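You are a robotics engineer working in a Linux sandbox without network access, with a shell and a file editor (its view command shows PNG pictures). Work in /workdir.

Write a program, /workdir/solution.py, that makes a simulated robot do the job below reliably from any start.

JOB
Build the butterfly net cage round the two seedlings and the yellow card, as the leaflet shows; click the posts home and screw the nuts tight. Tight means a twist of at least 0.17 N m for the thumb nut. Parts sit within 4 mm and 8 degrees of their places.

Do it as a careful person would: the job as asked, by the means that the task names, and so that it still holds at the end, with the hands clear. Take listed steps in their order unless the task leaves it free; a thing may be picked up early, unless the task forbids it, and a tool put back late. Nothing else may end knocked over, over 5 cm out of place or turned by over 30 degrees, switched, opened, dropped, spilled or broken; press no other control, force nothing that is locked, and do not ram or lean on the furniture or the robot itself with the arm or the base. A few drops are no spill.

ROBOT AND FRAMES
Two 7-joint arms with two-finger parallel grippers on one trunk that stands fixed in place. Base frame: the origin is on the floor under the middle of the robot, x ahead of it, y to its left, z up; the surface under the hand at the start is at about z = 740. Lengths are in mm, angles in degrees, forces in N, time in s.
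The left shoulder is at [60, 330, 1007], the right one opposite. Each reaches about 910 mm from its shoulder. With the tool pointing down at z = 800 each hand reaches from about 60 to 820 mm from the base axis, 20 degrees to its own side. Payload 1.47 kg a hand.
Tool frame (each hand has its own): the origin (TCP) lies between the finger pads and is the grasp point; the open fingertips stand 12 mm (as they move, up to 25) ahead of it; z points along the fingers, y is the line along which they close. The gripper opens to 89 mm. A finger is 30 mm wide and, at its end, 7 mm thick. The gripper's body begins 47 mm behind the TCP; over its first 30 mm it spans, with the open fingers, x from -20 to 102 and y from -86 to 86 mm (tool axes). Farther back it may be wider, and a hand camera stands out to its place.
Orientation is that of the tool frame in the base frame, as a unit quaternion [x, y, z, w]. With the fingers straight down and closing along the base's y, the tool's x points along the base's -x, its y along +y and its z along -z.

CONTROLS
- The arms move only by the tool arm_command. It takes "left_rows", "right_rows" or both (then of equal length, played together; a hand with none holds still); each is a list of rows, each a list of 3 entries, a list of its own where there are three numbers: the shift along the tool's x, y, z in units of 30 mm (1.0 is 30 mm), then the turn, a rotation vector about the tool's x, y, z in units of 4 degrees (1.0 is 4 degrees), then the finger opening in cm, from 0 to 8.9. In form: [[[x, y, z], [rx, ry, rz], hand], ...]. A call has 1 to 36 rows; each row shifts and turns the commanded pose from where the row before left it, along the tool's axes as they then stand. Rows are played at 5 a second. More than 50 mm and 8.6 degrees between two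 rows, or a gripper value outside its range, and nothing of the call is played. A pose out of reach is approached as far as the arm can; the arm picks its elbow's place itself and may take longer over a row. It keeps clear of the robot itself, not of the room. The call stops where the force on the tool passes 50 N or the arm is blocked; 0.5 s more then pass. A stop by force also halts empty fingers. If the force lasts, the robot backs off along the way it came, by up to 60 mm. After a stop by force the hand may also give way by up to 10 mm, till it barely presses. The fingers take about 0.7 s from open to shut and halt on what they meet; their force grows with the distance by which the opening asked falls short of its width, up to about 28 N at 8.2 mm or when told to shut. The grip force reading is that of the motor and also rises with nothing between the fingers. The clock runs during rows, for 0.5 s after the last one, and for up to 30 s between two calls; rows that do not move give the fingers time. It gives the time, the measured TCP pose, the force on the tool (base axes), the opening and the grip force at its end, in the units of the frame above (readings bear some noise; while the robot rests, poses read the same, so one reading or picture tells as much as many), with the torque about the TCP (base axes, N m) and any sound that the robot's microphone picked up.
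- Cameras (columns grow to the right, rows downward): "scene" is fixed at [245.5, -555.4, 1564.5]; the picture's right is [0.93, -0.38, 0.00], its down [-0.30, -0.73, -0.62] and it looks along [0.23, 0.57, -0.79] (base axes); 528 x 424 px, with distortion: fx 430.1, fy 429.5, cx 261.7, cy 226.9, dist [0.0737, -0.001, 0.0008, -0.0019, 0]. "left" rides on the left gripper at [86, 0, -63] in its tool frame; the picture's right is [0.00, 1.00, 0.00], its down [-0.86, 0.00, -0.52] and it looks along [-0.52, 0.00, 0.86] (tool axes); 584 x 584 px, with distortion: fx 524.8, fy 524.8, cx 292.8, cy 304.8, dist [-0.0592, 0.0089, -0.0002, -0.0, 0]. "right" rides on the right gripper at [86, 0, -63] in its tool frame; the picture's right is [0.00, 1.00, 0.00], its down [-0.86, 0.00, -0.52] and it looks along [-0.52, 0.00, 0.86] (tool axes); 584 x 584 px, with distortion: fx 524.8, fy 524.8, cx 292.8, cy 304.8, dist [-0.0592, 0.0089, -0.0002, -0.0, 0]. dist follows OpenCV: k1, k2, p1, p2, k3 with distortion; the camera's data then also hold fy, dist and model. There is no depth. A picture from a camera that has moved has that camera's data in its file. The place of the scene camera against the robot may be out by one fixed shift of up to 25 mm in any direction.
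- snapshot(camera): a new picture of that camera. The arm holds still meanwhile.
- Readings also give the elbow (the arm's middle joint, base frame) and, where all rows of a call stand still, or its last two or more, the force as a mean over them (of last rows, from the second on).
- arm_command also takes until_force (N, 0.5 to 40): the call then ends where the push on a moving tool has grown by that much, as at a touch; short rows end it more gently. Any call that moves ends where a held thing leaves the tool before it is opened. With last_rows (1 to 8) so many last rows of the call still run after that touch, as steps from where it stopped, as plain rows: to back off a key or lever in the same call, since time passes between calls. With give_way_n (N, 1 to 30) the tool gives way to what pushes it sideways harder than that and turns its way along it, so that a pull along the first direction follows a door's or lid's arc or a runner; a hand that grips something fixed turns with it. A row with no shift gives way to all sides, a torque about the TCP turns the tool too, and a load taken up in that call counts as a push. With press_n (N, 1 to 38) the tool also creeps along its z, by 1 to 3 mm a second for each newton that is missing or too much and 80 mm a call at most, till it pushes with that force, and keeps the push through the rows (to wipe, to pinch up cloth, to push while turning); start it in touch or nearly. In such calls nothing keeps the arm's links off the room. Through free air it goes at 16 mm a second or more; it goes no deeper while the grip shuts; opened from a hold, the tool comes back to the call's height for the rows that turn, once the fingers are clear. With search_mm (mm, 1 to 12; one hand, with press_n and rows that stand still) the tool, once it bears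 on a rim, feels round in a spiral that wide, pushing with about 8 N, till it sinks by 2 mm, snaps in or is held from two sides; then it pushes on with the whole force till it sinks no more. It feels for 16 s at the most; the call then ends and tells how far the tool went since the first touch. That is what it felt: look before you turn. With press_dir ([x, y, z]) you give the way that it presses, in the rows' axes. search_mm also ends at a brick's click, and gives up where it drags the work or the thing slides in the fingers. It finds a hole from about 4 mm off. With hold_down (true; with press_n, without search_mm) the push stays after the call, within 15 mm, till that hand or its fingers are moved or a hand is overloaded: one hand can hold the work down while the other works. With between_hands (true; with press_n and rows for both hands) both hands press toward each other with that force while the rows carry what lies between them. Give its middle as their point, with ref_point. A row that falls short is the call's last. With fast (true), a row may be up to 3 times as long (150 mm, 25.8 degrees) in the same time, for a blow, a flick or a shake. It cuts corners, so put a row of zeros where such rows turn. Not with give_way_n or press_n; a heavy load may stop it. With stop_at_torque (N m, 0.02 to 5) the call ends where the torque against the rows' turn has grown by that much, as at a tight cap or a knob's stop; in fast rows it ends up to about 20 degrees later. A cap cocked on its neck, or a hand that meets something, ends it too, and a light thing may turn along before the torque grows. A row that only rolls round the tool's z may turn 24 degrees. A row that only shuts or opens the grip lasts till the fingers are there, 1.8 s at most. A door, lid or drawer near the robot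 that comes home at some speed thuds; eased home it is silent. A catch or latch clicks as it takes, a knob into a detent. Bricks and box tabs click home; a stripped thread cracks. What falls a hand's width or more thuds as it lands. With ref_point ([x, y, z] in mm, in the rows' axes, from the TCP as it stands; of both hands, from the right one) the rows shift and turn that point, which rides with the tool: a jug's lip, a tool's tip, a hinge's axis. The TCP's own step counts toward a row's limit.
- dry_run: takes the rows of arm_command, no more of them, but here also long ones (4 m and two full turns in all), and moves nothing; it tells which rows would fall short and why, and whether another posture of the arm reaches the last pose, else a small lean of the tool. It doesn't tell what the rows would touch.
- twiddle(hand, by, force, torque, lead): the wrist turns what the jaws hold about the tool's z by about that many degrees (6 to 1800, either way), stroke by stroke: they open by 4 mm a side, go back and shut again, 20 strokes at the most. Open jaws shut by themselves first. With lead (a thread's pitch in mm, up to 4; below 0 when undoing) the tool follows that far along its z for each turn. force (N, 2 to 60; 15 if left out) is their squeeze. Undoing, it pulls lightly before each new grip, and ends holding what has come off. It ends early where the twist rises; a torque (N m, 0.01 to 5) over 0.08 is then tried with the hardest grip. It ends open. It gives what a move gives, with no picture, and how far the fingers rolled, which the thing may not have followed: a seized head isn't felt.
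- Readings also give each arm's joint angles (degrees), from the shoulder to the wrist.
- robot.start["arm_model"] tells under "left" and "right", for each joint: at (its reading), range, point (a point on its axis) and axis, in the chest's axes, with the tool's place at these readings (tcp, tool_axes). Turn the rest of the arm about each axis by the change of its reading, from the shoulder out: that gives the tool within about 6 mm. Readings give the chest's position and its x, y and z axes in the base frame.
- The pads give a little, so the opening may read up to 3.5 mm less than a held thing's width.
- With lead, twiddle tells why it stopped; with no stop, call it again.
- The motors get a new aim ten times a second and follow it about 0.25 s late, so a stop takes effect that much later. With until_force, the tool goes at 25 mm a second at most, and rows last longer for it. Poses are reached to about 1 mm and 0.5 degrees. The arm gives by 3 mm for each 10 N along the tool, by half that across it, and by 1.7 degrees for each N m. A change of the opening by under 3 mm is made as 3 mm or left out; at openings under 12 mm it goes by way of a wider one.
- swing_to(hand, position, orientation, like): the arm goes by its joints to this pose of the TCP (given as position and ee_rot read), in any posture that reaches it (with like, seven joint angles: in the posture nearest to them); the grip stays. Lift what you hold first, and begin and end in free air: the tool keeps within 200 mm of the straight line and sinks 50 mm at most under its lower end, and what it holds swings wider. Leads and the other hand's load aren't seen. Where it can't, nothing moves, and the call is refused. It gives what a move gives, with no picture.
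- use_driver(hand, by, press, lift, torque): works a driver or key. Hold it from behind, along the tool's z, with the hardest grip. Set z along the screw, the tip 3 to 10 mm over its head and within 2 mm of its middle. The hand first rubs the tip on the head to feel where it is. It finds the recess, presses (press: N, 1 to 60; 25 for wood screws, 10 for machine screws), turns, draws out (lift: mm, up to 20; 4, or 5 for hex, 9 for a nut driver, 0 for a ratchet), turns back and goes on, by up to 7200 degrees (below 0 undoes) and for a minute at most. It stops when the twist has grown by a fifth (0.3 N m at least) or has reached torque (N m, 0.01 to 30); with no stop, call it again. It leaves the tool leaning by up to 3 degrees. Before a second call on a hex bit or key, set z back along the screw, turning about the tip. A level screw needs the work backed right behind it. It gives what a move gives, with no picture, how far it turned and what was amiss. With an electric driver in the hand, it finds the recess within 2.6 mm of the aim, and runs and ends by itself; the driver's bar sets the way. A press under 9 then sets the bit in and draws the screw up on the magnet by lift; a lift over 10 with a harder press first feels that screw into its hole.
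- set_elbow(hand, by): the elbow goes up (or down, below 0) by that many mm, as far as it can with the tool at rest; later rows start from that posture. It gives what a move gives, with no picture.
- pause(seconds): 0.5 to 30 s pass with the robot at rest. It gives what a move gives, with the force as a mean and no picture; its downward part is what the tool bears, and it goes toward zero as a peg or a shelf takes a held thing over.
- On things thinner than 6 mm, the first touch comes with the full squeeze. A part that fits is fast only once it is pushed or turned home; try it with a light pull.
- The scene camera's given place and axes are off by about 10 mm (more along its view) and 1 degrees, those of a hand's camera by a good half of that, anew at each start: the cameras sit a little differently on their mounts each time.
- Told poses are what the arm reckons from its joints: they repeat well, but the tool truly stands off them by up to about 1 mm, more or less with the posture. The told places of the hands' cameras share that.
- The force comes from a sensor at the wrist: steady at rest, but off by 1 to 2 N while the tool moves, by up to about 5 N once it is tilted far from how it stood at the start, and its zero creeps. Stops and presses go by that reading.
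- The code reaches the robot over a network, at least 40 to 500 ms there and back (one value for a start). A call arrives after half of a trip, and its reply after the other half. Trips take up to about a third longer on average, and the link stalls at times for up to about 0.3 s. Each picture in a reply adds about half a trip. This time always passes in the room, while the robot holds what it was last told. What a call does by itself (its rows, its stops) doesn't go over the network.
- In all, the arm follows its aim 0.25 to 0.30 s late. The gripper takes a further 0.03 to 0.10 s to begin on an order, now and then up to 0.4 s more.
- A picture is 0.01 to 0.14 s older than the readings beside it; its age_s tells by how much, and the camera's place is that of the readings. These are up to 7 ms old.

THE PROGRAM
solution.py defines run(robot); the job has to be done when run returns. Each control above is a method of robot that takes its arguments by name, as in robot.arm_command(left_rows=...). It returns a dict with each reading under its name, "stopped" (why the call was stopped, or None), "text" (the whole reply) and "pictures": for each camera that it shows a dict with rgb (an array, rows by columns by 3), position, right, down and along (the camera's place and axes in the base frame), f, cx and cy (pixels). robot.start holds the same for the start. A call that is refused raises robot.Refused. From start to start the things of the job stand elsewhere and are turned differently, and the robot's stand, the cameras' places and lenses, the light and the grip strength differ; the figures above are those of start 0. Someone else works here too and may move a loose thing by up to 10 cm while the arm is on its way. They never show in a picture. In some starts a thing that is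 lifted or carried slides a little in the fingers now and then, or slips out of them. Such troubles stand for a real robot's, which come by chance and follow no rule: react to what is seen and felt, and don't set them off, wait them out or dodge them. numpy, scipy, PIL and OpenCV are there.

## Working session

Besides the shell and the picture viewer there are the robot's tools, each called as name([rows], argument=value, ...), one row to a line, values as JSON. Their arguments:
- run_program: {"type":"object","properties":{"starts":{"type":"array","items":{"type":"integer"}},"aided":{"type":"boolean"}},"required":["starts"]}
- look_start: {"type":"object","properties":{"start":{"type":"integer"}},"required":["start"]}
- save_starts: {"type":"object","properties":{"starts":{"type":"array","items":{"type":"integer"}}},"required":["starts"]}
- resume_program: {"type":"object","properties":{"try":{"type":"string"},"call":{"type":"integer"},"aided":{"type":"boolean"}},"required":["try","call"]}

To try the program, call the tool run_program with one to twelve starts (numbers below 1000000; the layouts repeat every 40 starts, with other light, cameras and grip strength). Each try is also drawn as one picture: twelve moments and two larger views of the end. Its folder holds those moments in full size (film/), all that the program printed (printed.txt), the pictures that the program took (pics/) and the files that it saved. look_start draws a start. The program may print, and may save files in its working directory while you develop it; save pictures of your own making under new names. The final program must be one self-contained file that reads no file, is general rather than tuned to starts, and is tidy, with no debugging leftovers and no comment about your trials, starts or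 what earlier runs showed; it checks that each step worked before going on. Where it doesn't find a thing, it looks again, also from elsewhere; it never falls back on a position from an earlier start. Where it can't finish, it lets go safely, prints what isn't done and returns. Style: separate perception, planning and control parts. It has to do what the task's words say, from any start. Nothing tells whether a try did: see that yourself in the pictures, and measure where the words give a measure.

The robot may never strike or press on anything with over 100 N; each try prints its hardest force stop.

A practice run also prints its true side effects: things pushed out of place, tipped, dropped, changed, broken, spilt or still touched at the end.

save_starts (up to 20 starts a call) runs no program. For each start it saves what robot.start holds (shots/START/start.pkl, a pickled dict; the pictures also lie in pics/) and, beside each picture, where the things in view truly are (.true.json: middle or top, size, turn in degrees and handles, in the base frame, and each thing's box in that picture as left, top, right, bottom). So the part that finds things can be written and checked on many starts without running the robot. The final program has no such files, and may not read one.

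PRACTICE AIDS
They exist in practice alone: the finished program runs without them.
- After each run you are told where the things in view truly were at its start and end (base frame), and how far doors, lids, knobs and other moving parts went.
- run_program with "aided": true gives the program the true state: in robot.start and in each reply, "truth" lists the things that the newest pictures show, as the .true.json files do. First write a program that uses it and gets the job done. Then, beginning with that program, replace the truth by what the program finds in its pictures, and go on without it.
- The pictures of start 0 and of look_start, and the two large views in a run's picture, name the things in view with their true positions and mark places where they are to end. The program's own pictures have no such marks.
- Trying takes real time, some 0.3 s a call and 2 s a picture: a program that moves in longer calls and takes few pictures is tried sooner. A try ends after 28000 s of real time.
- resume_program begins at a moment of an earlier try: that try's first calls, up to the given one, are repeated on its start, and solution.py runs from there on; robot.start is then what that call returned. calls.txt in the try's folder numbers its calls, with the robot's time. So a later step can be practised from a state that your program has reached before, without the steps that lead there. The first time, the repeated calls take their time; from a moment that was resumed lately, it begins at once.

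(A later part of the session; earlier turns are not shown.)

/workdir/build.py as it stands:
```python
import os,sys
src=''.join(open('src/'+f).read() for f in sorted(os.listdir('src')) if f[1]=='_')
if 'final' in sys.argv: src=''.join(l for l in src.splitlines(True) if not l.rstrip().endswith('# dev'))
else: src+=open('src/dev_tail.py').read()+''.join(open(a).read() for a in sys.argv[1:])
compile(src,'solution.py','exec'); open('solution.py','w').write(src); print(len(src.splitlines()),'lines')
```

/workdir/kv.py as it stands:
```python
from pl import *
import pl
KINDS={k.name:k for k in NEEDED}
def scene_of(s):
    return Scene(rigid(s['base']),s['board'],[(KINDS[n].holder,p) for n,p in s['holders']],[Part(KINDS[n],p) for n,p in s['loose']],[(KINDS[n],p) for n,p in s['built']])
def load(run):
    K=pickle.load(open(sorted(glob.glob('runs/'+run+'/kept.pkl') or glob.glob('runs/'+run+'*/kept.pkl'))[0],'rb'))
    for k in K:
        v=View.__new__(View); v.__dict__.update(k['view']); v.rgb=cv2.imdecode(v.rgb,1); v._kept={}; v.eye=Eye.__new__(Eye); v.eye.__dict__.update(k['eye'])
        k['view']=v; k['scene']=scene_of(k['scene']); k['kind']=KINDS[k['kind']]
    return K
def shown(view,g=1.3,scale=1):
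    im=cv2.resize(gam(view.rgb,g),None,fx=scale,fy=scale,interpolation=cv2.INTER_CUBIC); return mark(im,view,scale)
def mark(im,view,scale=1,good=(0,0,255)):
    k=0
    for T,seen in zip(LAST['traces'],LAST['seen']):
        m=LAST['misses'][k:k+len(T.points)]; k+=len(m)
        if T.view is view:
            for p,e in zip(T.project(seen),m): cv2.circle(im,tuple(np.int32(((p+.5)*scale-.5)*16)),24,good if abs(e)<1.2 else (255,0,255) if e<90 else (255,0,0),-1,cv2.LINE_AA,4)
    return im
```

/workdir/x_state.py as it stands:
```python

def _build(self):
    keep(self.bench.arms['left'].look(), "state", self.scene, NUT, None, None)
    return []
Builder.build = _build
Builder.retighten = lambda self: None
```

run_program(starts=[412,413,414,415,416,417,418,419,420,421,422,423], aided=false)

```text
start 412: the program ran to its end; ended at 2616 s after 1640 calls; force stops 1, the hardest at 50 N; side effects: none; picture: runs/070_start412/film.png
truly, at the start (base frame, mm): yellow pest card middle [589.0, -285.0, 789.0], turned -90.0 degrees; cauliflower seedling middle [539.0, 270.0, 794.0], turned -90.0 degrees; cauliflower seedling middle [441.0, 81.0, 794.0], turned -98.0 degrees; long net panel middle [729.0, -190.0, 799.0], turned -90.0 degrees; long net panel middle [674.0, -190.0, 799.0], turned -90.0 degrees; short net panel middle [619.0, -155.0, 799.0], turned -90.0 degrees; short net panel middle [564.0, -155.0, 799.0], turned -90.0 degrees; net roof middle [679.0, 355.0, 771.0], turned -90.0 degrees; corner post middle [479.0, -90.0, 814.0], turned -90.0 degrees; corner post middle [479.0, -155.0, 814.0], turned -90.0 degrees; corner post middle [479.0, -220.0, 814.0], turned -90.0 degrees; corner post middle [479.0, -285.0, 814.0],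 turned -90.0 degrees; thumb nut middle [404.0, 209.0, 752.0], turned -94.0 degrees; thumb nut middle [402.0, 395.0, 752.0], turned -90.0 degrees; thumb nut middle [503.0, 348.0, 757.0], turned -114.0 degrees; thumb nut middle [575.0, 427.0, 757.0], turned -125.0 degrees
truly, at the end (base frame, mm): yellow pest card middle [604.0, 76.0, 794.0], turned -178.0 degrees; cauliflower seedling middle [602.0, 122.0, 799.0], turned -29.0 degrees; cauliflower seedling middle [605.0, 28.0, 799.0], turned -127.0 degrees; long net panel middle [543.0, 73.0, 817.0], turned -88.0 degrees; long net panel middle [663.0, 79.0, 817.0], turned -88.0 degrees; short net panel middle [607.0, -19.0, 817.0], turned -177.0 degrees; short net panel middle [600.0, 171.0, 817.0], turned 2.0 degrees; net roof middle [603.0, 75.0, 880.0], turned -88.0 degrees; corner post middle [547.0, -22.0, 820.0], turned -178.0 degrees; corner post middle [540.0, 168.0, 820.0], turned 3.0 degrees; corner post middle [667.0, -17.0, 820.0], turned 2.0 degrees; corner post middle [659.0, 173.0, 820.0], turned -87.0 degrees; thumb nut middle [540.0, 168.0, 879.0], turned -129.0 degrees; thumb nut middle [547.0, -22.0, 879.0], turned 124.0 degrees; thumb nut middle [659.0, 173.0, 879.0], turned -140.0 degrees; thumb nut middle [667.0, -17.0, 879.0], turned 115.0 degrees
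The cage is built.

start 413: the program ran to its end; ended at 2920 s after 1556 calls; force stops 0; side effects: none; picture: runs/070_start413/film.png
truly, at the start (base frame, mm): yellow pest card middle [539.0, -435.0, 789.0], turned -90.0 degrees; cauliflower seedling middle [480.0, 109.0, 794.0], turned -80.0 degrees; cauliflower seedling middle [407.0, 228.0, 794.0], turned -126.0 degrees; long net panel middle [679.0, -340.0, 799.0], turned -90.0 degrees; long net panel middle [624.0, -340.0, 799.0], turned -90.0 degrees; short net panel middle [569.0, -305.0, 799.0], turned -90.0 degrees; short net panel middle [514.0, -305.0, 799.0], turned -90.0 degrees; net roof middle [629.0, 205.0, 771.0], turned -90.0 degrees; corner post middle [429.0, -240.0, 814.0], turned -90.0 degrees; corner post middle [429.0, -305.0, 814.0], turned -90.0 degrees; corner post middle [429.0, -370.0, 814.0], turned -90.0 degrees; corner post middle [429.0, -435.0, 814.0], turned -90.0 degrees; thumb nut middle [359.0, -44.0, 750.0], turned -9.0 degrees; thumb nut middle [411.0, 333.0, 757.0], turned -83.0 degrees; thumb nut middle [481.0, 374.0, 750.0], turned 0.0 degrees; thumb nut middle [360.0, 66.0, 751.0], turned -42.0 degrees
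truly, at the end (base frame, mm): yellow pest card middle [565.0, -73.0, 794.0], turned -2.0 degrees; cauliflower seedling middle [566.0, -26.0, 799.0], turned -66.0 degrees; cauliflower seedling middle [562.0, -121.0, 799.0], turned -172.0 degrees; long net panel middle [504.0, -72.0, 817.0], turned 88.0 degrees; long net panel middle [624.0, -75.0, 817.0], turned 88.0 degrees; short net panel middle [561.0, -168.0, 817.0], turned 178.0 degrees; short net panel middle [569.0, 22.0, 817.0], turned 178.0 degrees; net roof middle [565.0, -73.0, 880.0], turned -92.0 degrees; corner post middle [628.0, 19.0, 820.0], turned -2.0 degrees; corner post middle [501.0, -166.0, 820.0], turned -92.0 degrees; corner post middle [508.0, 24.0, 820.0], turned -2.0 degrees; corner post middle [621.0, -170.0, 820.0], turned -2.0 degrees; thumb nut middle [621.0, -170.0, 879.0], turned 134.0 degrees; thumb nut middle [501.0, -166.0, 879.0], turned 117.0 degrees; thumb nut middle [508.0, 24.0, 879.0], turned 104.0 degrees; thumb nut middle [628.0, 19.0, 879.0], turned -4.0 degrees
Planning again: a thumb nut has to be taken in another way.
The cage is built.

start 414: the program ran to its end; ended at 2389 s after 1492 calls; force stops 1, the hardest at 51 N; side effects: none; picture: runs/070_start414/film.png
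truly, at the start (base frame, mm): yellow pest card middle [489.0, -285.0, 789.0], turned -90.0 degrees; cauliflower seedling middle [452.0, 250.0, 794.0], turned -135.0 degrees; cauliflower seedling middle [337.0, 96.0, 794.0], turned -131.0 degrees; long net panel middle [629.0, -190.0, 799.0], turned -90.0 degrees; long net panel middle [574.0, -190.0, 799.0], turned -90.0 degrees; short net panel middle [519.0, -155.0, 799.0], turned -90.0 degrees; short net panel middle [464.0, -155.0, 799.0], turned -90.0 degrees; net roof middle [579.0, 355.0, 771.0], turned -90.0 degrees; corner post middle [379.0, -90.0, 814.0], turned -90.0 degrees; corner post middle [379.0, -155.0, 814.0], turned -90.0 degrees; corner post middle [379.0, -220.0, 814.0], turned -90.0 degrees; corner post middle [379.0, -285.0, 814.0], turned -90.0 degrees; thumb nut middle [342.0, 508.0, 757.0], turned 32.0 degrees; thumb nut middle [465.0, 368.0, 757.0], turned 75.0 degrees; thumb nut middle [338.0, 251.0, 757.0], turned 26.0 degrees; thumb nut middle [454.0, 444.0, 757.0], turned -45.0 degrees
truly, at the end (base frame, mm): yellow pest card middle [516.0, 83.0, 794.0], turned 174.0 degrees; cauliflower seedling middle [510.0, 37.0, 799.0], turned 175.0 degrees; long net panel middle [456.0, 88.0, 817.0], turned -96.0 degrees; short net panel middle [506.0, -11.0, 817.0], turned -5.0 degrees; short net panel middle [526.0, 177.0, 817.0], turned -6.0 degrees; net roof middle [516.0, 83.0, 880.0], turned -96.0 degrees; corner post middle [447.0, -6.0, 819.0], turned -96.0 degrees; corner post middle [585.0, 172.0, 820.0], turned -5.0 degrees; corner post middle [566.0, -18.0, 820.0], turned -6.0 degrees; corner post middle [465.0, 183.0, 819.0], turned -6.0 degrees; thumb nut middle [585.0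, 172.0, 879.0], turned -47.0 degrees; thumb nut middle [447.0, -6.0, 879.0], turned -90.0 degrees; thumb nut middle [566.0, -18.0, 879.0], turned 166.0 degrees
The cage is built.

start 415: the program ran to its end; ended at 3083 s after 1950 calls; force stops 0; side effects: none; picture: runs/070_start415/film.png
truly, at the start (base frame, mm): yellow pest card middle [439.0, -285.0, 789.0], turned -90.0 degrees; cauliflower seedling middle [389.0, 270.0, 794.0], turned -90.0 degrees; cauliflower seedling middle [332.0, 107.0, 794.0], turned -141.0 degrees; long net panel middle [579.0, -190.0, 799.0], turned -90.0 degrees; long net panel middle [524.0, -190.0, 799.0], turned -90.0 degrees; short net panel middle [469.0, -155.0, 799.0], turned -90.0 degrees; short net panel middle [414.0, -155.0, 799.0], turned -90.0 degrees; net roof middle [529.0, 355.0, 771.0], turned -90.0 degrees; corner post middle [329.0, -90.0, 814.0], turned -90.0 degrees; corner post middle [329.0, -155.0, 814.0], turned -90.0 degrees; corner post middle [329.0, -220.0, 814.0], turned -90.0 degrees; corner post middle [329.0, -285.0, 814.0], turned -90.0 degrees; thumb nut middle [293.0, -4.0, 757.0], turned 146.0 degrees; thumb nut middle [258.0, 216.0, 750.0], turned 106.0 degrees; thumb nut middle [283.0, 390.0, 757.0], turned -13.0 degrees; thumb nut middle [316.0, 476.0, 757.0], turned 40.0 degrees
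truly, at the end (base frame, mm): yellow pest card middle [459.0, 87.0, 794.0], turned 176.0 degrees; cauliflower seedling middle [456.0, 41.0, 799.0], turned -162.0 degrees; long net panel middle [400.0, 91.0, 817.0], turned -94.0 degrees; long net panel middle [519.0, 84.0, 818.0], turned -94.0 degrees; short net panel middle [452.0, -7.0, 818.0], turned -4.0 degrees; short net panel middle [467.0, 183.0, 817.0], turned -4.0 degrees; net roof middle [460.0, 87.0, 880.0], turned -94.0 degrees; corner post middle [407.0, 186.0, 819.0], turned -94.0 degrees; corner post middle [393.0, -3.0, 820.0], turned -94.0 degrees; corner post middle [513.0, -12.0, 820.0], turned -94.0 degrees; thumb nut middle [393.0, -3.0, 879.0], turned 86.0 degrees; thumb nut middle [513.0, -12.0, 880.0], turned -99.0 degrees; thumb nut middle [407.0, 186.0, 879.0], turned -55.0 degrees
Trying again: the left arm did not get there: stopped in row 17 (left hand): the held thing left the tool; the commanded pose is now the measured one.
The cage is built.

start 416: the program ran to its end; ended at 2477 s after 1615 calls; force stops 1, the hardest at 58 N; side effects: none; picture: runs/070_start416/film.png
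truly, at the start (base frame, mm): yellow pest card middle [489.0, -335.0, 789.0], turned -90.0 degrees; cauliflower seedling middle [444.0, 190.0, 794.0], turned 171.0 degrees; cauliflower seedling middle [360.0, 22.0, 794.0], turned -48.0 degrees; long net panel middle [629.0, -240.0, 799.0], turned -90.0 degrees; long net panel middle [574.0, -240.0, 799.0], turned -90.0 degrees; short net panel middle [519.0, -205.0, 799.0], turned -90.0 degrees; short net panel middle [464.0, -205.0, 799.0], turned -90.0 degrees; net roof middle [579.0, 305.0, 771.0], turned -90.0 degrees; corner post middle [379.0, -140.0, 814.0], turned -90.0 degrees; corner post middle [379.0, -205.0, 814.0], turned -90.0 degrees; corner post middle [379.0, -270.0, 814.0], turned -90.0 degrees; corner post middle [379.0, -335.0, 814.0], turned -90.0 degrees; thumb nut middle [370.0, -55.0, 757.0], turned -177.0 degrees; thumb nut middle [470.0, 423.0, 757.0], turned -79.0 degrees; thumb nut middle [306.0, 280.0, 752.0], turned -91.0 degrees; thumb nut middle [412.0, 372.0, 757.0], turned 12.0 degrees
truly, at the end (base frame, mm): yellow pest card middle [521.0, 35.0, 794.0], turned -4.0 degrees; cauliflower seedling middle [524.0, 82.0, 799.0], turned 167.0 degrees; cauliflower seedling middle [517.0, -12.0, 799.0], turned -68.0 degrees; long net panel middle [461.0, 39.0, 817.0], turned -94.0 degrees; long net panel middle [580.0, 31.0, 817.0], turned -94.0 degrees; short net panel middle [514.0, -59.0, 817.0], turned 176.0 degrees; short net panel middle [527.0, 130.0, 817.0], turned -4.0 degrees; net roof middle [521.0, 35.0, 880.0], turned -94.0 degrees; corner post middle [455.0, -56.0, 820.0], turned -94.0 degrees; corner post middle [588.0, 126.0, 820.0], turned -4.0 degrees; corner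 post middle [574.0, -64.0, 820.0], turned -94.0 degrees; corner post middle [468.0, 134.0, 820.0], turned -4.0 degrees; thumb nut middle [588.0, 126.0, 879.0], turned -174.0 degrees; thumb nut middle [574.0, -64.0, 879.0], turned 132.0 degrees; thumb nut middle [468.0, 134.0, 879.0], turned 106.0 degrees; thumb nut middle [455.0, -56.0, 879.0], turned -129.0 degrees
The cage is built.

start 417: the program ran to its end; ended at 2633 s after 1447 calls; force stops 0; side effects: none; picture: runs/070_start417/film.png
truly, at the start (base frame, mm): yellow pest card middle [539.0, -385.0, 789.0], turned -90.0 degrees; cauliflower seedling middle [489.0, 170.0, 794.0], turned -90.0 degrees; cauliflower seedling middle [405.0, 409.0, 794.0], turned -138.0 degrees; long net panel middle [679.0, -290.0, 799.0], turned -90.0 degrees; long net panel middle [624.0, -290.0, 799.0], turned -90.0 degrees; short net panel middle [569.0, -255.0, 799.0], turned -90.0 degrees; short net panel middle [514.0, -255.0, 799.0], turned -90.0 degrees; net roof middle [629.0, 255.0, 771.0], turned -90.0 degrees; corner post middle [429.0, -190.0, 814.0], turned -90.0 degrees; corner post middle [429.0, -255.0, 814.0], turned -90.0 degrees; corner post middle [429.0, -320.0, 814.0], turned -90.0 degrees; corner post middle [429.0, -385.0, 814.0], turned -90.0 degrees; thumb nut middle [486.0, 418.0, 752.0], turned -154.0 degrees; thumb nut middle [478.0, 259.0, 757.0], turned -146.0 degrees; thumb nut middle [421.0, 104.0, 757.0], turned 12.0 degrees; thumb nut middle [383.0, 171.0, 757.0], turned 158.0 degrees
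truly, at the end (base frame, mm): yellow pest card middle [559.0, -19.0, 794.0], turned -4.0 degrees; cauliflower seedling middle [564.0, 29.0, 799.0], turned -81.0 degrees; cauliflower seedling middle [555.0, -65.0, 799.0], turned 141.0 degrees; long net panel middle [499.0, -13.0, 817.0], turned -95.0 degrees; long net panel middle [618.0, -23.0, 817.0], turned -95.0 degrees; short net panel middle [551.0, -114.0, 817.0], turned 176.0 degrees; short net panel middle [567.0, 77.0, 817.0], turned 175.0 degrees; net roof middle [560.0, -19.0, 880.0], turned -95.0 degrees; corner post middle [627.0, 71.0, 820.0], turned -5.0 degrees; corner post middle [611.0, -119.0, 820.0], turned 175.0 degrees; corner post middle [491.0, -108.0, 820.0], turned -95.0 degrees; corner post middle [507.0, 81.0, 820.0], turned 85.0 degrees; thumb nut middle [627.0, 71.0, 879.0], turned -155.0 degrees; thumb nut middle [491.0, -108.0, 879.0], turned 107.0 degrees; thumb nut middle [507.0, 81.0, 879.0], turned -6.0 degrees; thumb nut middle [611.0, -119.0, 880.0], turned 37.0 degrees
Trying again: the right arm did not get there: stopped in row 7 (right hand): the held thing left the tool; the commanded pose is now the measured one.
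Trying again: the right arm did not get there: stopped in row 5 (right hand): the held thing left the tool; the commanded pose is now the measured one.
The cage is built.

start 418: the program ran to its end; ended at 2507 s after 1501 calls; force stops 0; side effects: none; picture: runs/070_start418/film.png
truly, at the start (base frame, mm): yellow pest card middle [489.0, -235.0, 789.0], turned -90.0 degrees; cauliflower seedling middle [439.0, 320.0, 794.0], turned -90.0 degrees; cauliflower seedling middle [461.0, 513.0, 794.0], turned 92.0 degrees; long net panel middle [629.0, -140.0, 799.0], turned -90.0 degrees; long net panel middle [574.0, -140.0, 799.0], turned -90.0 degrees; short net panel middle [519.0, -105.0, 799.0], turned -90.0 degrees; short net panel middle [464.0, -105.0, 799.0], turned -90.0 degrees; net roof middle [579.0, 405.0, 771.0], turned -90.0 degrees; corner post middle [379.0, -40.0, 814.0], turned -90.0 degrees; corner post middle [379.0, -105.0, 814.0], turned -90.0 degrees; corner post middle [379.0, -170.0, 814.0], turned -90.0 degrees; corner post middle [379.0, -235.0, 814.0], turned -90.0 degrees; thumb nut middle [322.0, 279.0, 757.0], turned -88.0 degrees; thumb nut middle [418.0, 427.0, 757.0], turned -169.0 degrees; thumb nut middle [309.0, 427.0, 750.0], turned 89.0 degrees; thumb nut middle [362.0, 347.0, 757.0], turned 59.0 degrees
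truly, at the end (base frame, mm): yellow pest card middle [517.0, 128.0, 794.0], turned -5.0 degrees; cauliflower seedling middle [522.0, 174.0, 799.0], turned -35.0 degrees; cauliflower seedling middle [514.0, 81.0, 799.0], turned -3.0 degrees; long net panel middle [457.0, 133.0, 817.0], turned -95.0 degrees; long net panel middle [577.0, 122.0, 817.0], turned -95.0 degrees; short net panel middle [507.0, 34.0, 817.0], turned -5.0 degrees; short net panel middle [526.0, 223.0, 817.0], turned -5.0 degrees; net roof middle [517.0, 127.0, 880.0], turned -96.0 degrees; corner post middle [466.0, 228.0, 819.0], turned -95.0 degrees; corner post middle [448.0, 38.0, 820.0], turned -95.0 degrees; corner post middle [568.0, 27.0, 820.0], turned -5.0 degrees; corner post middle [585.0, 216.0, 819.0], turned -5.0 degrees; thumb nut middle [448.0, 38.0, 879.0], turned 142.0 degrees; thumb nut middle [585.0, 216.0, 879.0], turned 112.0 degrees; thumb nut middle [466.0, 228.0, 879.0], turned -62.0 degrees; thumb nut middle [567.0, 27.0, 879.0], turned -55.0 degrees
The cage is built.

start 419: the program ran to its end; ended at 2717 s after 1721 calls; force stops 0; side effects: none; picture: runs/070_start419/film.png
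truly, at the start (base frame, mm): yellow pest card middle [639.0, -335.0, 789.0], turned -90.0 degrees; cauliflower seedling middle [558.0, 200.0, 794.0], turned -36.0 degrees; cauliflower seedling middle [527.0, 451.0, 794.0], turned -63.0 degrees; long net panel middle [779.0, -240.0, 799.0], turned -90.0 degrees; long net panel middle [724.0, -240.0, 799.0], turned -90.0 degrees; short net panel middle [669.0, -205.0, 799.0], turned -90.0 degrees; short net panel middle [614.0, -205.0, 799.0], turned -90.0 degrees; net roof middle [729.0, 305.0, 771.0], turned -90.0 degrees; corner post middle [529.0, -140.0, 814.0], turned -90.0 degrees; corner post middle [529.0, -205.0, 814.0], turned -90.0 degrees; corner post middle [529.0, -270.0, 814.0], turned -90.0 degrees; corner post middle [529.0, -335.0, 814.0], turned -90.0 degrees; thumb nut middle [476.0, 198.0, 757.0], turned -76.0 degrees; thumb nut middle [502.0, 313.0, 757.0], turned -85.0 degrees; thumb nut middle [474.0, 94.0, 757.0], turned -121.0 degrees; thumb nut middle [595.0, 388.0, 757.0], turned 156.0 degrees
truly, at the end (base frame, mm): yellow pest card middle [657.0, 36.0, 794.0], turned -2.0 degrees; cauliflower seedling middle [656.0, -11.0, 799.0], turned -156.0 degrees; long net panel middle [597.0, 38.0, 817.0], turned -92.0 degrees; long net panel middle [718.0, 34.0, 817.0], turned -92.0 degrees; short net panel middle [662.0, 131.0, 817.0], turned 178.0 degrees; short net panel middle [653.0, -58.0, 817.0], turned 178.0 degrees; net roof middle [656.0, 36.0, 880.0], turned -92.0 degrees; corner post middle [714.0, -61.0, 820.0], turned 178.0 degrees; corner post middle [721.0, 129.0, 819.0], turned -2.0 degrees; corner post middle [594.0, -57.0, 820.0], turned 178.0 degrees; thumb nut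 middle [721.0, 129.0, 879.0], turned -115.0 degrees; thumb nut middle [714.0, -61.0, 879.0], turned 129.0 degrees; thumb nut middle [594.0, -57.0, 879.0], turned 22.0 degrees
The cage is built.

start 420: the program ran to its end; ended at 2318 s after 1340 calls; force stops 0; side effects: none; picture: runs/070_start420/film.png
truly, at the start (base frame, mm): yellow pest card middle [589.0, -285.0, 789.0], turned -90.0 degrees; cauliflower seedling middle [539.0, 270.0, 794.0], turned -90.0 degrees; cauliflower seedling middle [452.0, 458.0, 794.0], turned 34.0 degrees; long net panel middle [729.0, -190.0, 799.0], turned -90.0 degrees; long net panel middle [674.0, -190.0, 799.0], turned -90.0 degrees; short net panel middle [619.0, -155.0, 799.0], turned -90.0 degrees; short net panel middle [564.0, -155.0, 799.0], turned -90.0 degrees; net roof middle [679.0, 355.0, 771.0], turned -90.0 degrees; corner post middle [479.0, -90.0, 814.0], turned -90.0 degrees; corner post middle [479.0, -155.0, 814.0], turned -90.0 degrees; corner post middle [479.0, -220.0, 814.0], turned -90.0 degrees; corner post middle [479.0, -285.0, 814.0], turned -90.0 degrees; thumb nut middle [492.0, 362.0, 757.0], turned -25.0 degrees; thumb nut middle [431.0, 310.0, 757.0], turned 57.0 degrees; thumb nut middle [479.0, 193.0, 757.0], turned -103.0 degrees; thumb nut middle [559.0, 501.0, 757.0], turned -29.0 degrees
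truly, at the end (base frame, mm): yellow pest card middle [607.0, 89.0, 794.0], turned 178.0 degrees; cauliflower seedling middle [604.0, 41.0, 799.0], turned -153.0 degrees; cauliflower seedling middle [608.0, 135.0, 799.0], turned 76.0 degrees; long net panel middle [546.0, 91.0, 817.0], turned -92.0 degrees; long net panel middle [666.0, 86.0, 817.0], turned -92.0 degrees; short net panel middle [602.0, -6.0, 817.0], turned 178.0 degrees; short net panel middle [610.0, 184.0, 817.0], turned -2.0 degrees; net roof middle [606.0, 89.0, 880.0], turned -92.0 degrees; corner post middle [662.0, -9.0, 820.0], turned -92.0 degrees; corner post middle [670.0, 181.0, 820.0], turned -2.0 degrees; corner post middle [550.0, 185.0, 820.0], turned -92.0 degrees; corner post middle [542.0, -4.0, 820.0], turned -92.0 degrees; thumb nut middle [550.0, 185.0, 879.0], turned -52.0 degrees; thumb nut middle [662.0, -9.0, 879.0], turned -34.0 degrees; thumb nut middle [542.0, -4.0, 879.0], turned 45.0 degrees; thumb nut middle [670.0, 181.0, 879.0], turned -91.0 degrees
The cage is built.

start 421: the program ran to its end; ended at 898 s after 513 calls; force stops 0; side effects: none; picture: runs/070_start421/film.png
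truly, at the start (base frame, mm): yellow pest card middle [489.0, -285.0, 789.0], turned -90.0 degrees; cauliflower seedling middle [432.0, 239.0, 794.0], turned -75.0 degrees; cauliflower seedling middle [451.0, 384.0, 794.0], turned 17.0 degrees; long net panel middle [629.0, -190.0, 799.0], turned -90.0 degrees; long net panel middle [574.0, -190.0, 799.0], turned -90.0 degrees; short net panel middle [519.0, -155.0, 799.0], turned -90.0 degrees; short net panel middle [464.0, -155.0, 799.0], turned -90.0 degrees; net roof middle [579.0, 355.0, 771.0], turned -90.0 degrees; corner post middle [379.0, -90.0, 814.0], turned -90.0 degrees; corner post middle [379.0, -155.0, 814.0], turned -90.0 degrees; corner post middle [379.0, -220.0, 814.0], turned -90.0 degrees; corner post middle [379.0, -285.0, 814.0], turned -90.0 degrees; thumb nut middle [321.0, 340.0, 757.0], turned 109.0 degrees; thumb nut middle [469.0, 487.0, 757.0], turned 127.0 degrees; thumb nut middle [323.0, 209.0, 757.0], turned -150.0 degrees; thumb nut middle [397.0, 304.0, 757.0], turned 62.0 degrees
truly, at the end (base frame, mm): yellow pest card middle [448.0, -20.0, 769.0], turned -157.0 degrees; cauliflower seedling middle [432.0, 239.0, 794.0], turned -75.0 degrees; cauliflower seedling middle [451.0, 384.0, 794.0], turned 17.0 degrees; long net panel middle [629.0, -190.0, 799.0], turned -90.0 degrees; long net panel middle [574.0, -190.0, 799.0], turned -90.0 degrees; short net panel middle [519.0, -155.0, 799.0], turned -90.0 degrees; short net panel middle [464.0, -155.0, 799.0], turned -90.0 degrees; net roof middle [579.0, 355.0, 771.0], turned -90.0 degrees; corner post middle [379.0, -90.0, 814.0], turned -90.0 degrees; corner post middle [379.0, -155.0, 814.0], turned -90.0 degrees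; corner post middle [379.0, -220.0, 814.0], turned -90.0 degrees; corner post middle [379.0, -285.0, 814.0], turned -90.0 degrees; thumb nut middle [321.0, 340.0, 757.0], turned 109.0 degrees; thumb nut middle [469.0, 487.0, 757.0], turned 127.0 degrees; thumb nut middle [323.0, 209.0, 757.0], turned -150.0 degrees; thumb nut middle [397.0, 304.0, 757.0], turned 62.0 degrees
Trying again: the right arm did not get there: stopped in row 24 (right hand): the held thing left the tool; the commanded pose is now the measured one.
Giving up: a step does not succeed.
Not done: 1 x yellow card, 2 x seedling, 4 x corner post, 2 x short panel, 2 x long panel, 1 x roof, 4 x thumb nut, the last tightening of the nuts.

start 422: the program ran to its end; ended at 2273 s after 1458 calls; force stops 1, the hardest at 52 N; side effects: none; picture: runs/070_start422/film.png
truly, at the start (base frame, mm): yellow pest card middle [489.0, -435.0, 789.0], turned -90.0 degrees; cauliflower seedling middle [446.0, 106.0, 794.0], turned 78.0 degrees; cauliflower seedling middle [353.0, -87.0, 794.0], turned -12.0 degrees; long net panel middle [629.0, -340.0, 799.0], turned -90.0 degrees; long net panel middle [574.0, -340.0, 799.0], turned -90.0 degrees; short net panel middle [519.0, -305.0, 799.0], turned -90.0 degrees; short net panel middle [464.0, -305.0, 799.0], turned -90.0 degrees; net roof middle [579.0, 205.0, 771.0], turned -90.0 degrees; corner post middle [379.0, -240.0, 814.0], turned -90.0 degrees; corner post middle [379.0, -305.0, 814.0], turned -90.0 degrees; corner post middle [379.0, -370.0, 814.0], turned -90.0 degrees; corner post middle [379.0, -435.0, 814.0], turned -90.0 degrees; thumb nut middle [408.0, 216.0, 757.0], turned -156.0 degrees; thumb nut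 middle [359.0, 283.0, 757.0], turned 71.0 degrees; thumb nut middle [381.0, 38.0, 757.0], turned 156.0 degrees; thumb nut middle [331.0, 331.0, 757.0], turned -170.0 degrees
truly, at the end (base frame, mm): yellow pest card middle [517.0, -69.0, 794.0], turned 1.0 degrees; cauliflower seedling middle [517.0, -18.0, 799.0], turned 94.0 degrees; cauliflower seedling middle [519.0, -114.0, 799.0], turned -11.0 degrees; long net panel middle [457.0, -68.0, 817.0], turned 92.0 degrees; long net panel middle [577.0, -64.0, 817.0], turned 91.0 degrees; short net panel middle [515.0, 29.0, 817.0], turned -179.0 degrees; short net panel middle [519.0, -161.0, 817.0], turned -178.0 degrees; net roof middle [518.0, -66.0, 880.0], turned -89.0 degrees; corner post middle [459.0, -163.0, 820.0], turned -88.0 degrees; corner post middle [454.0, 27.0, 819.0], turned 92.0 degrees; corner post middle [579.0, -159.0, 820.0], turned 2.0 degrees; thumb nut middle [579.0, -159.0, 879.0], turned 68.0 degrees; thumb nut middle [454.0, 27.0, 879.0], turned 26.0 degrees; thumb nut middle [459.0, -163.0, 879.0], turned 31.0 degrees
The cage is built.

start 423: the program ran to its end; ended at 865 s after 486 calls; force stops 0; side effects: none; picture: runs/070_start423/film.png
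truly, at the start (base frame, mm): yellow pest card middle [639.0, -385.0, 789.0], turned -90.0 degrees; cauliflower seedling middle [589.0, 170.0, 794.0], turned -90.0 degrees; cauliflower seedling middle [568.0, 281.0, 794.0], turned -175.0 degrees; long net panel middle [779.0, -290.0, 799.0], turned -90.0 degrees; long net panel middle [724.0, -290.0, 799.0], turned -90.0 degrees; short net panel middle [669.0, -255.0, 799.0], turned -90.0 degrees; short net panel middle [614.0, -255.0, 799.0], turned -90.0 degrees; net roof middle [729.0, 255.0, 771.0], turned -90.0 degrees; corner post middle [529.0, -190.0, 814.0], turned -90.0 degrees; corner post middle [529.0, -255.0, 814.0], turned -90.0 degrees; corner post middle [529.0, -320.0, 814.0], turned -90.0 degrees; corner post middle [529.0, -385.0, 814.0], turned -90.0 degrees; thumb nut middle [508.0, 50.0, 757.0], turned 42.0 degrees; thumb nut middle [487.0, 373.0, 757.0], turned -89.0 degrees; thumb nut middle [455.0, 122.0, 747.0], turned 102.0 degrees; thumb nut middle [487.0, 251.0, 757.0], turned 21.0 degrees
truly, at the end (base frame, mm): yellow pest card middle [666.0, -17.0, 794.0], turned 0.0 degrees; cauliflower seedling middle [666.0, 27.0, 799.0], turned -16.0 degrees; cauliflower seedling middle [666.0, -66.0, 799.0], turned 110.0 degrees; long net panel middle [779.0, -290.0, 799.0], turned -90.0 degrees; long net panel middle [724.0, -290.0, 799.0], turned -90.0 degrees; short net panel middle [669.0, -255.0, 799.0], turned -90.0 degrees; short net panel middle [614.0, -256.0, 799.0], turned -90.0 degrees; net roof middle [729.0, 255.0, 771.0], turned -90.0 degrees; corner post middle [726.0, -115.0, 820.0], turned -180.0 degrees; corner post middle [725.0, 75.0, 820.0], turned 1.0 degrees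; corner post middle [632.0, -178.0, 761.0], turned -83.0 degrees; corner post middle [606.0, -115.0, 820.0], turned 0.0 degrees; thumb nut middle [508.0, 50.0, 757.0], turned 42.0 degrees; thumb nut middle [487.0, 373.0, 757.0], turned -89.0 degrees; thumb nut middle [455.0, 122.0, 747.0], turned 102.0 degrees; thumb nut middle [487.0, 251.0, 757.0], turned 21.0 degrees
Trying again: the right arm did not get there: stopped in row 23 (right hand): the held thing left the tool; the commanded pose is now the measured one.
Trying again: the right arm did not get there: stopped in row 11 (right hand): the held thing left the tool; the commanded pose is now the measured one.
Trying again: no corner post can be got at.
Trying again: no corner post can be got at.
Trying again: no corner post can be got at.
Trying again: no corner post can be got at.
Trying again: no corner post can be got at.
Giving up: a step does not succeed.
Not done: 1 x corner post, 2 x short panel, 2 x long panel, 1 x roof, 4 x thumb nut, the last tightening of the nuts.
```

```bash
cd /workdir; cat mpics.py; ls runs/070_start421/pics | grep png | tr '\n' ' '; echo; ls runs/070_start423/pics | grep png | tr '\n' ' '; cat rv.py
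```

```text
import sys,glob,json,cv2,numpy as np,os
run,lo,hi=sys.argv[1],int(sys.argv[2]),int(sys.argv[3]); cols=int(sys.argv[4]) if len(sys.argv)>4 else 5; size=int(sys.argv[5]) if len(sys.argv)>5 else 330
fs=sorted((int(os.path.basename(f).split('_')[0]),f) for f in glob.glob(f'runs/{run}/pics/*.png'))
ims=[]
for n,f in fs:
    if lo<=n<=hi:
        im=cv2.resize(cv2.imread(f),(size,size),interpolation=cv2.INTER_AREA); im=(255*(im/255.)**(1/1.3)).astype(np.uint8)
        j=json.load(open(f[:-4]+'.json')); print(n,f[-9:],j['position'],j['along'])
        cv2.putText(im,os.path.basename(f)[:-4],(4,16),0,.55,(0,255,255),2); ims.append(im)
while len(ims)%cols: ims.append(ims[0]*0)
cv2.imwrite('v/m.png',np.vstack([np.hstack(ims[i:i+cols]) for i in range(0,len(ims),cols)]))
000_left.png 000_right.png 000_scene.png 009_right.png 015_right.png 022_right.png 029_right.png 036_right.png 042_right.png 047_right.png 055_left.png 060_left.png 068_left.png 075_left.png 082_left.png 088_left.png 093_left.png 099_left.png 108_right.png 136_right.png 141_right.png 147_right.png 152_right.png 172_right.png 177_right.png 182_right.png 188_right.png 205_left.png 210_left.png 215_left.png 221_left.png 237_left.png 242_left.png 247_left.png 252_left.png 267_left.png 273_left.png 278_left.png 283_left.png 298_left.png 304_left.png 309_left.png 314_left.png 329_left.png 334_left.png 340_left.png 345_left.png 360_left.png 365_left.png 370_left.png 375_left.png 390_left.png 395_left.png 400_left.png 406_left.png 421_left.png 426_left.png 431_left.png 436_left.png 451_left.png 456_left.png 461_left.png 466_left.png 481_left.png 486_left.png 491_left.png 496_left.png 511_left.png 516_left.png 521_left.png 526_left.png 543_right.png 548_right.png 553_right.png 558_right.png 
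000_left.png 000_right.png 000_scene.png 009_right.png 015_right.png 022_right.png 029_right.png 037_right.png 043_right.png 049_right.png 057_left.png 063_left.png 070_left.png 077_left.png 085_left.png 091_left.png 097_left.png 102_left.png 111_right.png 125_right.png 140_right.png 148_left.png 169_left.png 183_left.png 190_left.png 208_left.png 226_left.png 234_right.png 248_right.png 270_right.png 278_left.png 296_left.png 321_left.png 328_right.png 347_right.png 353_right.png 358_right.png 363_right.png 371_right.png 385_right.png 423_right.png 429_right.png 457_right.png 463_right.png 468_right.png 473_right.png 480_right.png 485_right.png 491_right.png 497_right.png 504_right.png 509_right.png 519_right.png 524_right.png 531_right.png 536_right.png from kv import *
import json
def state(run):
    k=load(run)[-1]; eyes={}
    for s,d in k['eyes'].items(): e=Eye.__new__(Eye); e.__dict__.update(d); eyes[s]=e
    return k['scene'],eyes
def pic(run,name,eyes,opening=89):
    p=json.load(open(f'runs/{run}/pics/{name}.json')); p['rgb']=cv2.imread(f'runs/{run}/pics/{name}.png')[:,:,::-1]
    e=eyes[name.split('_')[1]]; return View(p,e,place_of(told_camera(p)@inverse(e.told_mount)),opening)
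```

View /workdir/runs/070_start421/film.png

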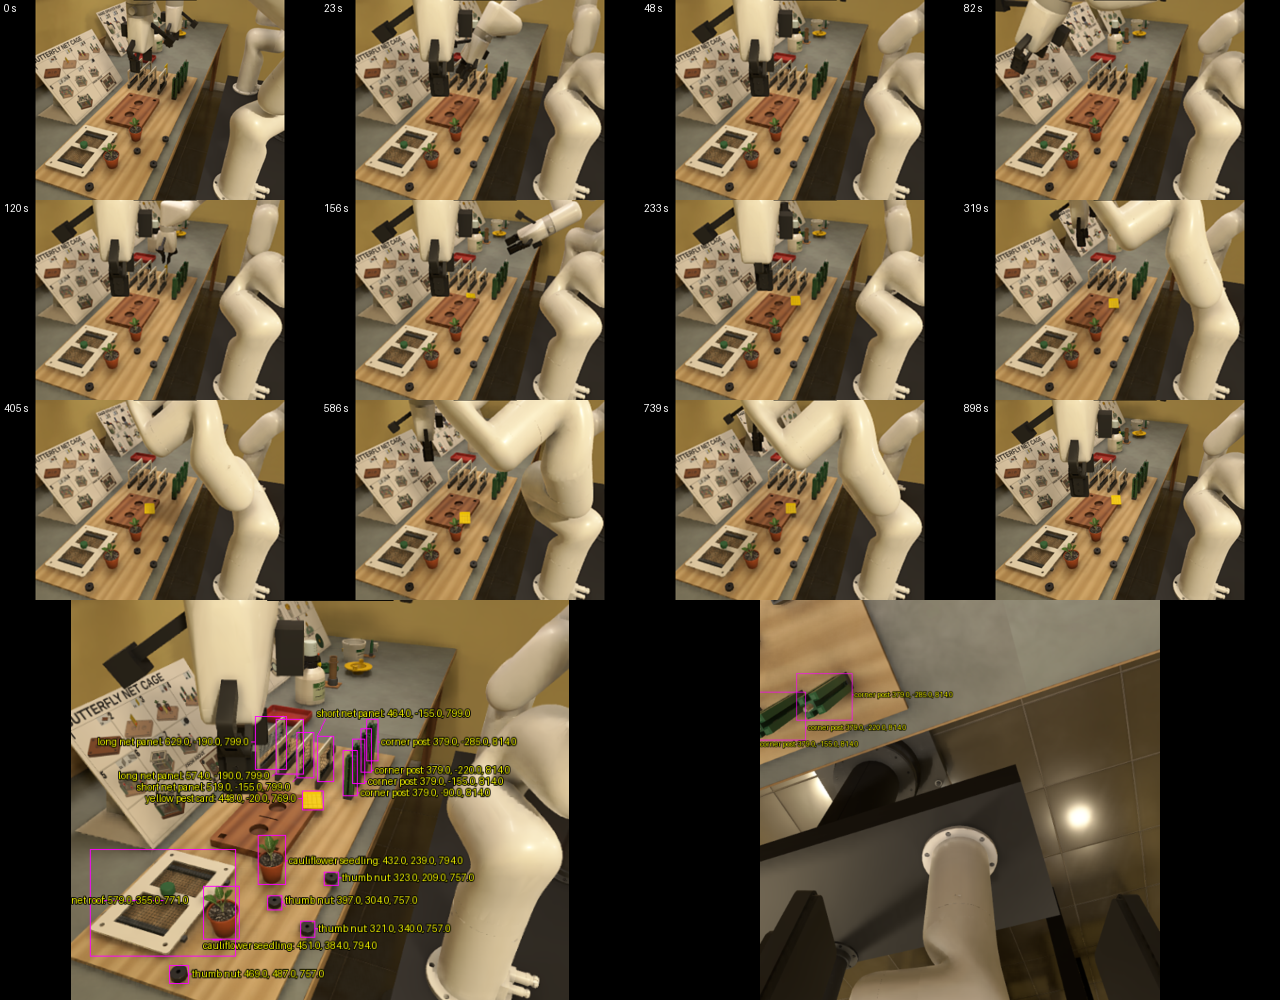

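View /workdir/runs/070_start423/film.png

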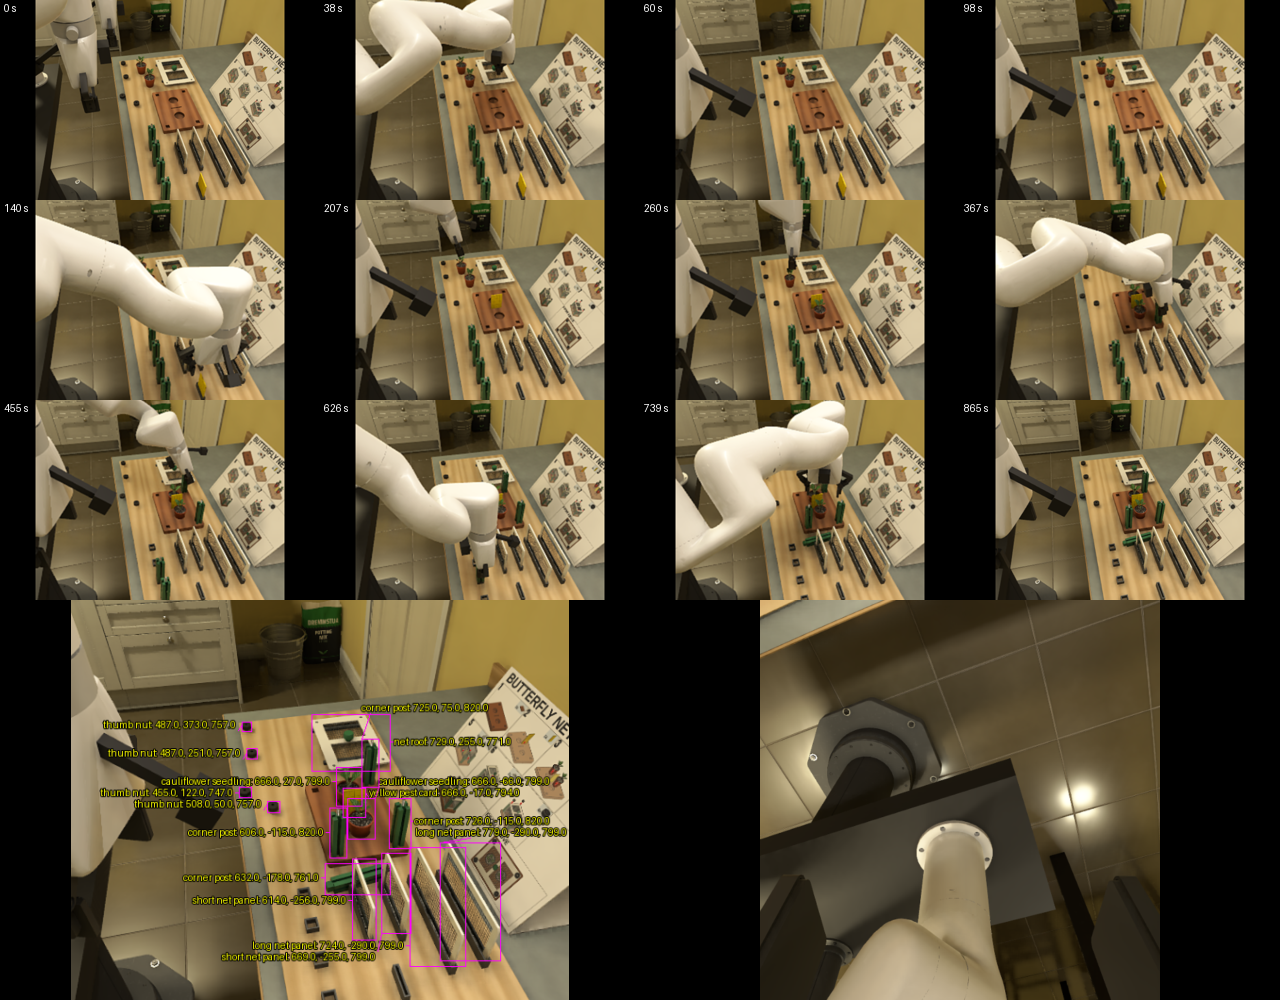

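```bash
cd /workdir && python3 build.py x_state.py && python3 mpics.py 070_start421 136 310 7 270 >/dev/null
```

```text
2664 lines
```

run_program(starts=[421,423], aided=true)

```text
start 421: the program ran to its end; ended at 104 s after 86 calls; force stops 0; side effects: none; picture: runs/071_start421/film.png
truly, at the start (base frame, mm): yellow pest card middle [489.0, -285.0, 789.0], turned -90.0 degrees; cauliflower seedling middle [432.0, 239.0, 794.0], turned -75.0 degrees; cauliflower seedling middle [451.0, 384.0, 794.0], turned 17.0 degrees; long net panel middle [629.0, -190.0, 799.0], turned -90.0 degrees; long net panel middle [574.0, -190.0, 799.0], turned -90.0 degrees; short net panel middle [519.0, -155.0, 799.0], turned -90.0 degrees; short net panel middle [464.0, -155.0, 799.0], turned -90.0 degrees; net roof middle [579.0, 355.0, 771.0], turned -90.0 degrees; corner post middle [379.0, -90.0, 814.0], turned -90.0 degrees; corner post middle [379.0, -155.0, 814.0], turned -90.0 degrees; corner post middle [379.0, -220.0, 814.0], turned -90.0 degrees; corner post middle [379.0, -285.0, 814.0], turned -90.0 degrees; thumb nut middle [321.0, 340.0, 757.0], turned 109.0 degrees; thumb nut middle [469.0, 487.0, 757.0], turned 127.0 degrees; thumb nut middle [323.0, 209.0, 757.0], turned -150.0 degrees; thumb nut middle [397.0, 304.0, 757.0], turned 62.0 degrees
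truly, at the end (base frame, mm): yellow pest card middle [489.0, -285.0, 789.0], turned -90.0 degrees; cauliflower seedling middle [432.0, 239.0, 794.0], turned -75.0 degrees; cauliflower seedling middle [451.0, 384.0, 794.0], turned 17.0 degrees; long net panel middle [629.0, -190.0, 799.0], turned -90.0 degrees; long net panel middle [574.0, -190.0, 799.0], turned -90.0 degrees; short net panel middle [519.0, -155.0, 799.0], turned -90.0 degrees; short net panel middle [464.0, -155.0, 799.0], turned -90.0 degrees; net roof middle [579.0, 355.0, 771.0], turned -90.0 degrees; corner post middle [379.0, -90.0, 814.0], turned -90.0 degrees; corner post middle [379.0, -155.0, 814.0], turned -90.0 degrees; corner post middle [379.0, -220.0, 814.0], turned -90.0 degrees; corner post middle [379.0, -285.0, 814.0], turned -90.0 degrees; thumb nut middle [321.0, 340.0, 757.0], turned 109.0 degrees; thumb nut middle [469.0, 487.0, 757.0], turned 127.0 degrees; thumb nut middle [323.0, 209.0, 757.0], turned -150.0 degrees; thumb nut middle [397.0, 304.0, 757.0], turned 62.0 degrees
Not done: 1 x yellow card, 2 x seedling, 4 x corner post, 2 x short panel, 2 x long panel, 1 x roof, 4 x thumb nut.

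start 423: the program ran to its end; ended at 129 s after 86 calls; force stops 0; side effects: none; picture: runs/071_start423/film.png
truly, at the start (base frame, mm): yellow pest card middle [639.0, -385.0, 789.0], turned -90.0 degrees; cauliflower seedling middle [589.0, 170.0, 794.0], turned -90.0 degrees; cauliflower seedling middle [568.0, 281.0, 794.0], turned -175.0 degrees; long net panel middle [779.0, -290.0, 799.0], turned -90.0 degrees; long net panel middle [724.0, -290.0, 799.0], turned -90.0 degrees; short net panel middle [669.0, -255.0, 799.0], turned -90.0 degrees; short net panel middle [614.0, -255.0, 799.0], turned -90.0 degrees; net roof middle [729.0, 255.0, 771.0], turned -90.0 degrees; corner post middle [529.0, -190.0, 814.0], turned -90.0 degrees; corner post middle [529.0, -255.0, 814.0], turned -90.0 degrees; corner post middle [529.0, -320.0, 814.0], turned -90.0 degrees; corner post middle [529.0, -385.0, 814.0], turned -90.0 degrees; thumb nut middle [508.0, 50.0, 757.0], turned 42.0 degrees; thumb nut middle [487.0, 373.0, 757.0], turned -89.0 degrees; thumb nut middle [455.0, 122.0, 747.0], turned 102.0 degrees; thumb nut middle [487.0, 251.0, 757.0], turned 21.0 degrees
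truly, at the end (base frame, mm): yellow pest card middle [639.0, -385.0, 789.0], turned -90.0 degrees; cauliflower seedling middle [589.0, 170.0, 794.0], turned -90.0 degrees; cauliflower seedling middle [568.0, 281.0, 794.0], turned -175.0 degrees; long net panel middle [779.0, -290.0, 799.0], turned -90.0 degrees; long net panel middle [724.0, -290.0, 799.0], turned -90.0 degrees; short net panel middle [669.0, -255.0, 799.0], turned -90.0 degrees; short net panel middle [614.0, -255.0, 799.0], turned -90.0 degrees; net roof middle [729.0, 255.0, 771.0], turned -90.0 degrees; corner post middle [529.0, -190.0, 814.0], turned -90.0 degrees; corner post middle [529.0, -255.0, 814.0], turned -90.0 degrees; corner post middle [529.0, -320.0, 814.0], turned -90.0 degrees; corner post middle [529.0, -385.0, 814.0], turned -90.0 degrees; thumb nut middle [508.0, 50.0, 757.0], turned 42.0 degrees; thumb nut middle [487.0, 373.0, 757.0], turned -89.0 degrees; thumb nut middle [455.0, 122.0, 747.0], turned 102.0 degrees; thumb nut middle [487.0, 251.0, 757.0], turned 21.0 degrees
Not done: 1 x yellow card, 2 x seedling, 4 x corner post, 2 x short panel, 2 x long panel, 1 x roof, 4 x thumb nut.
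```

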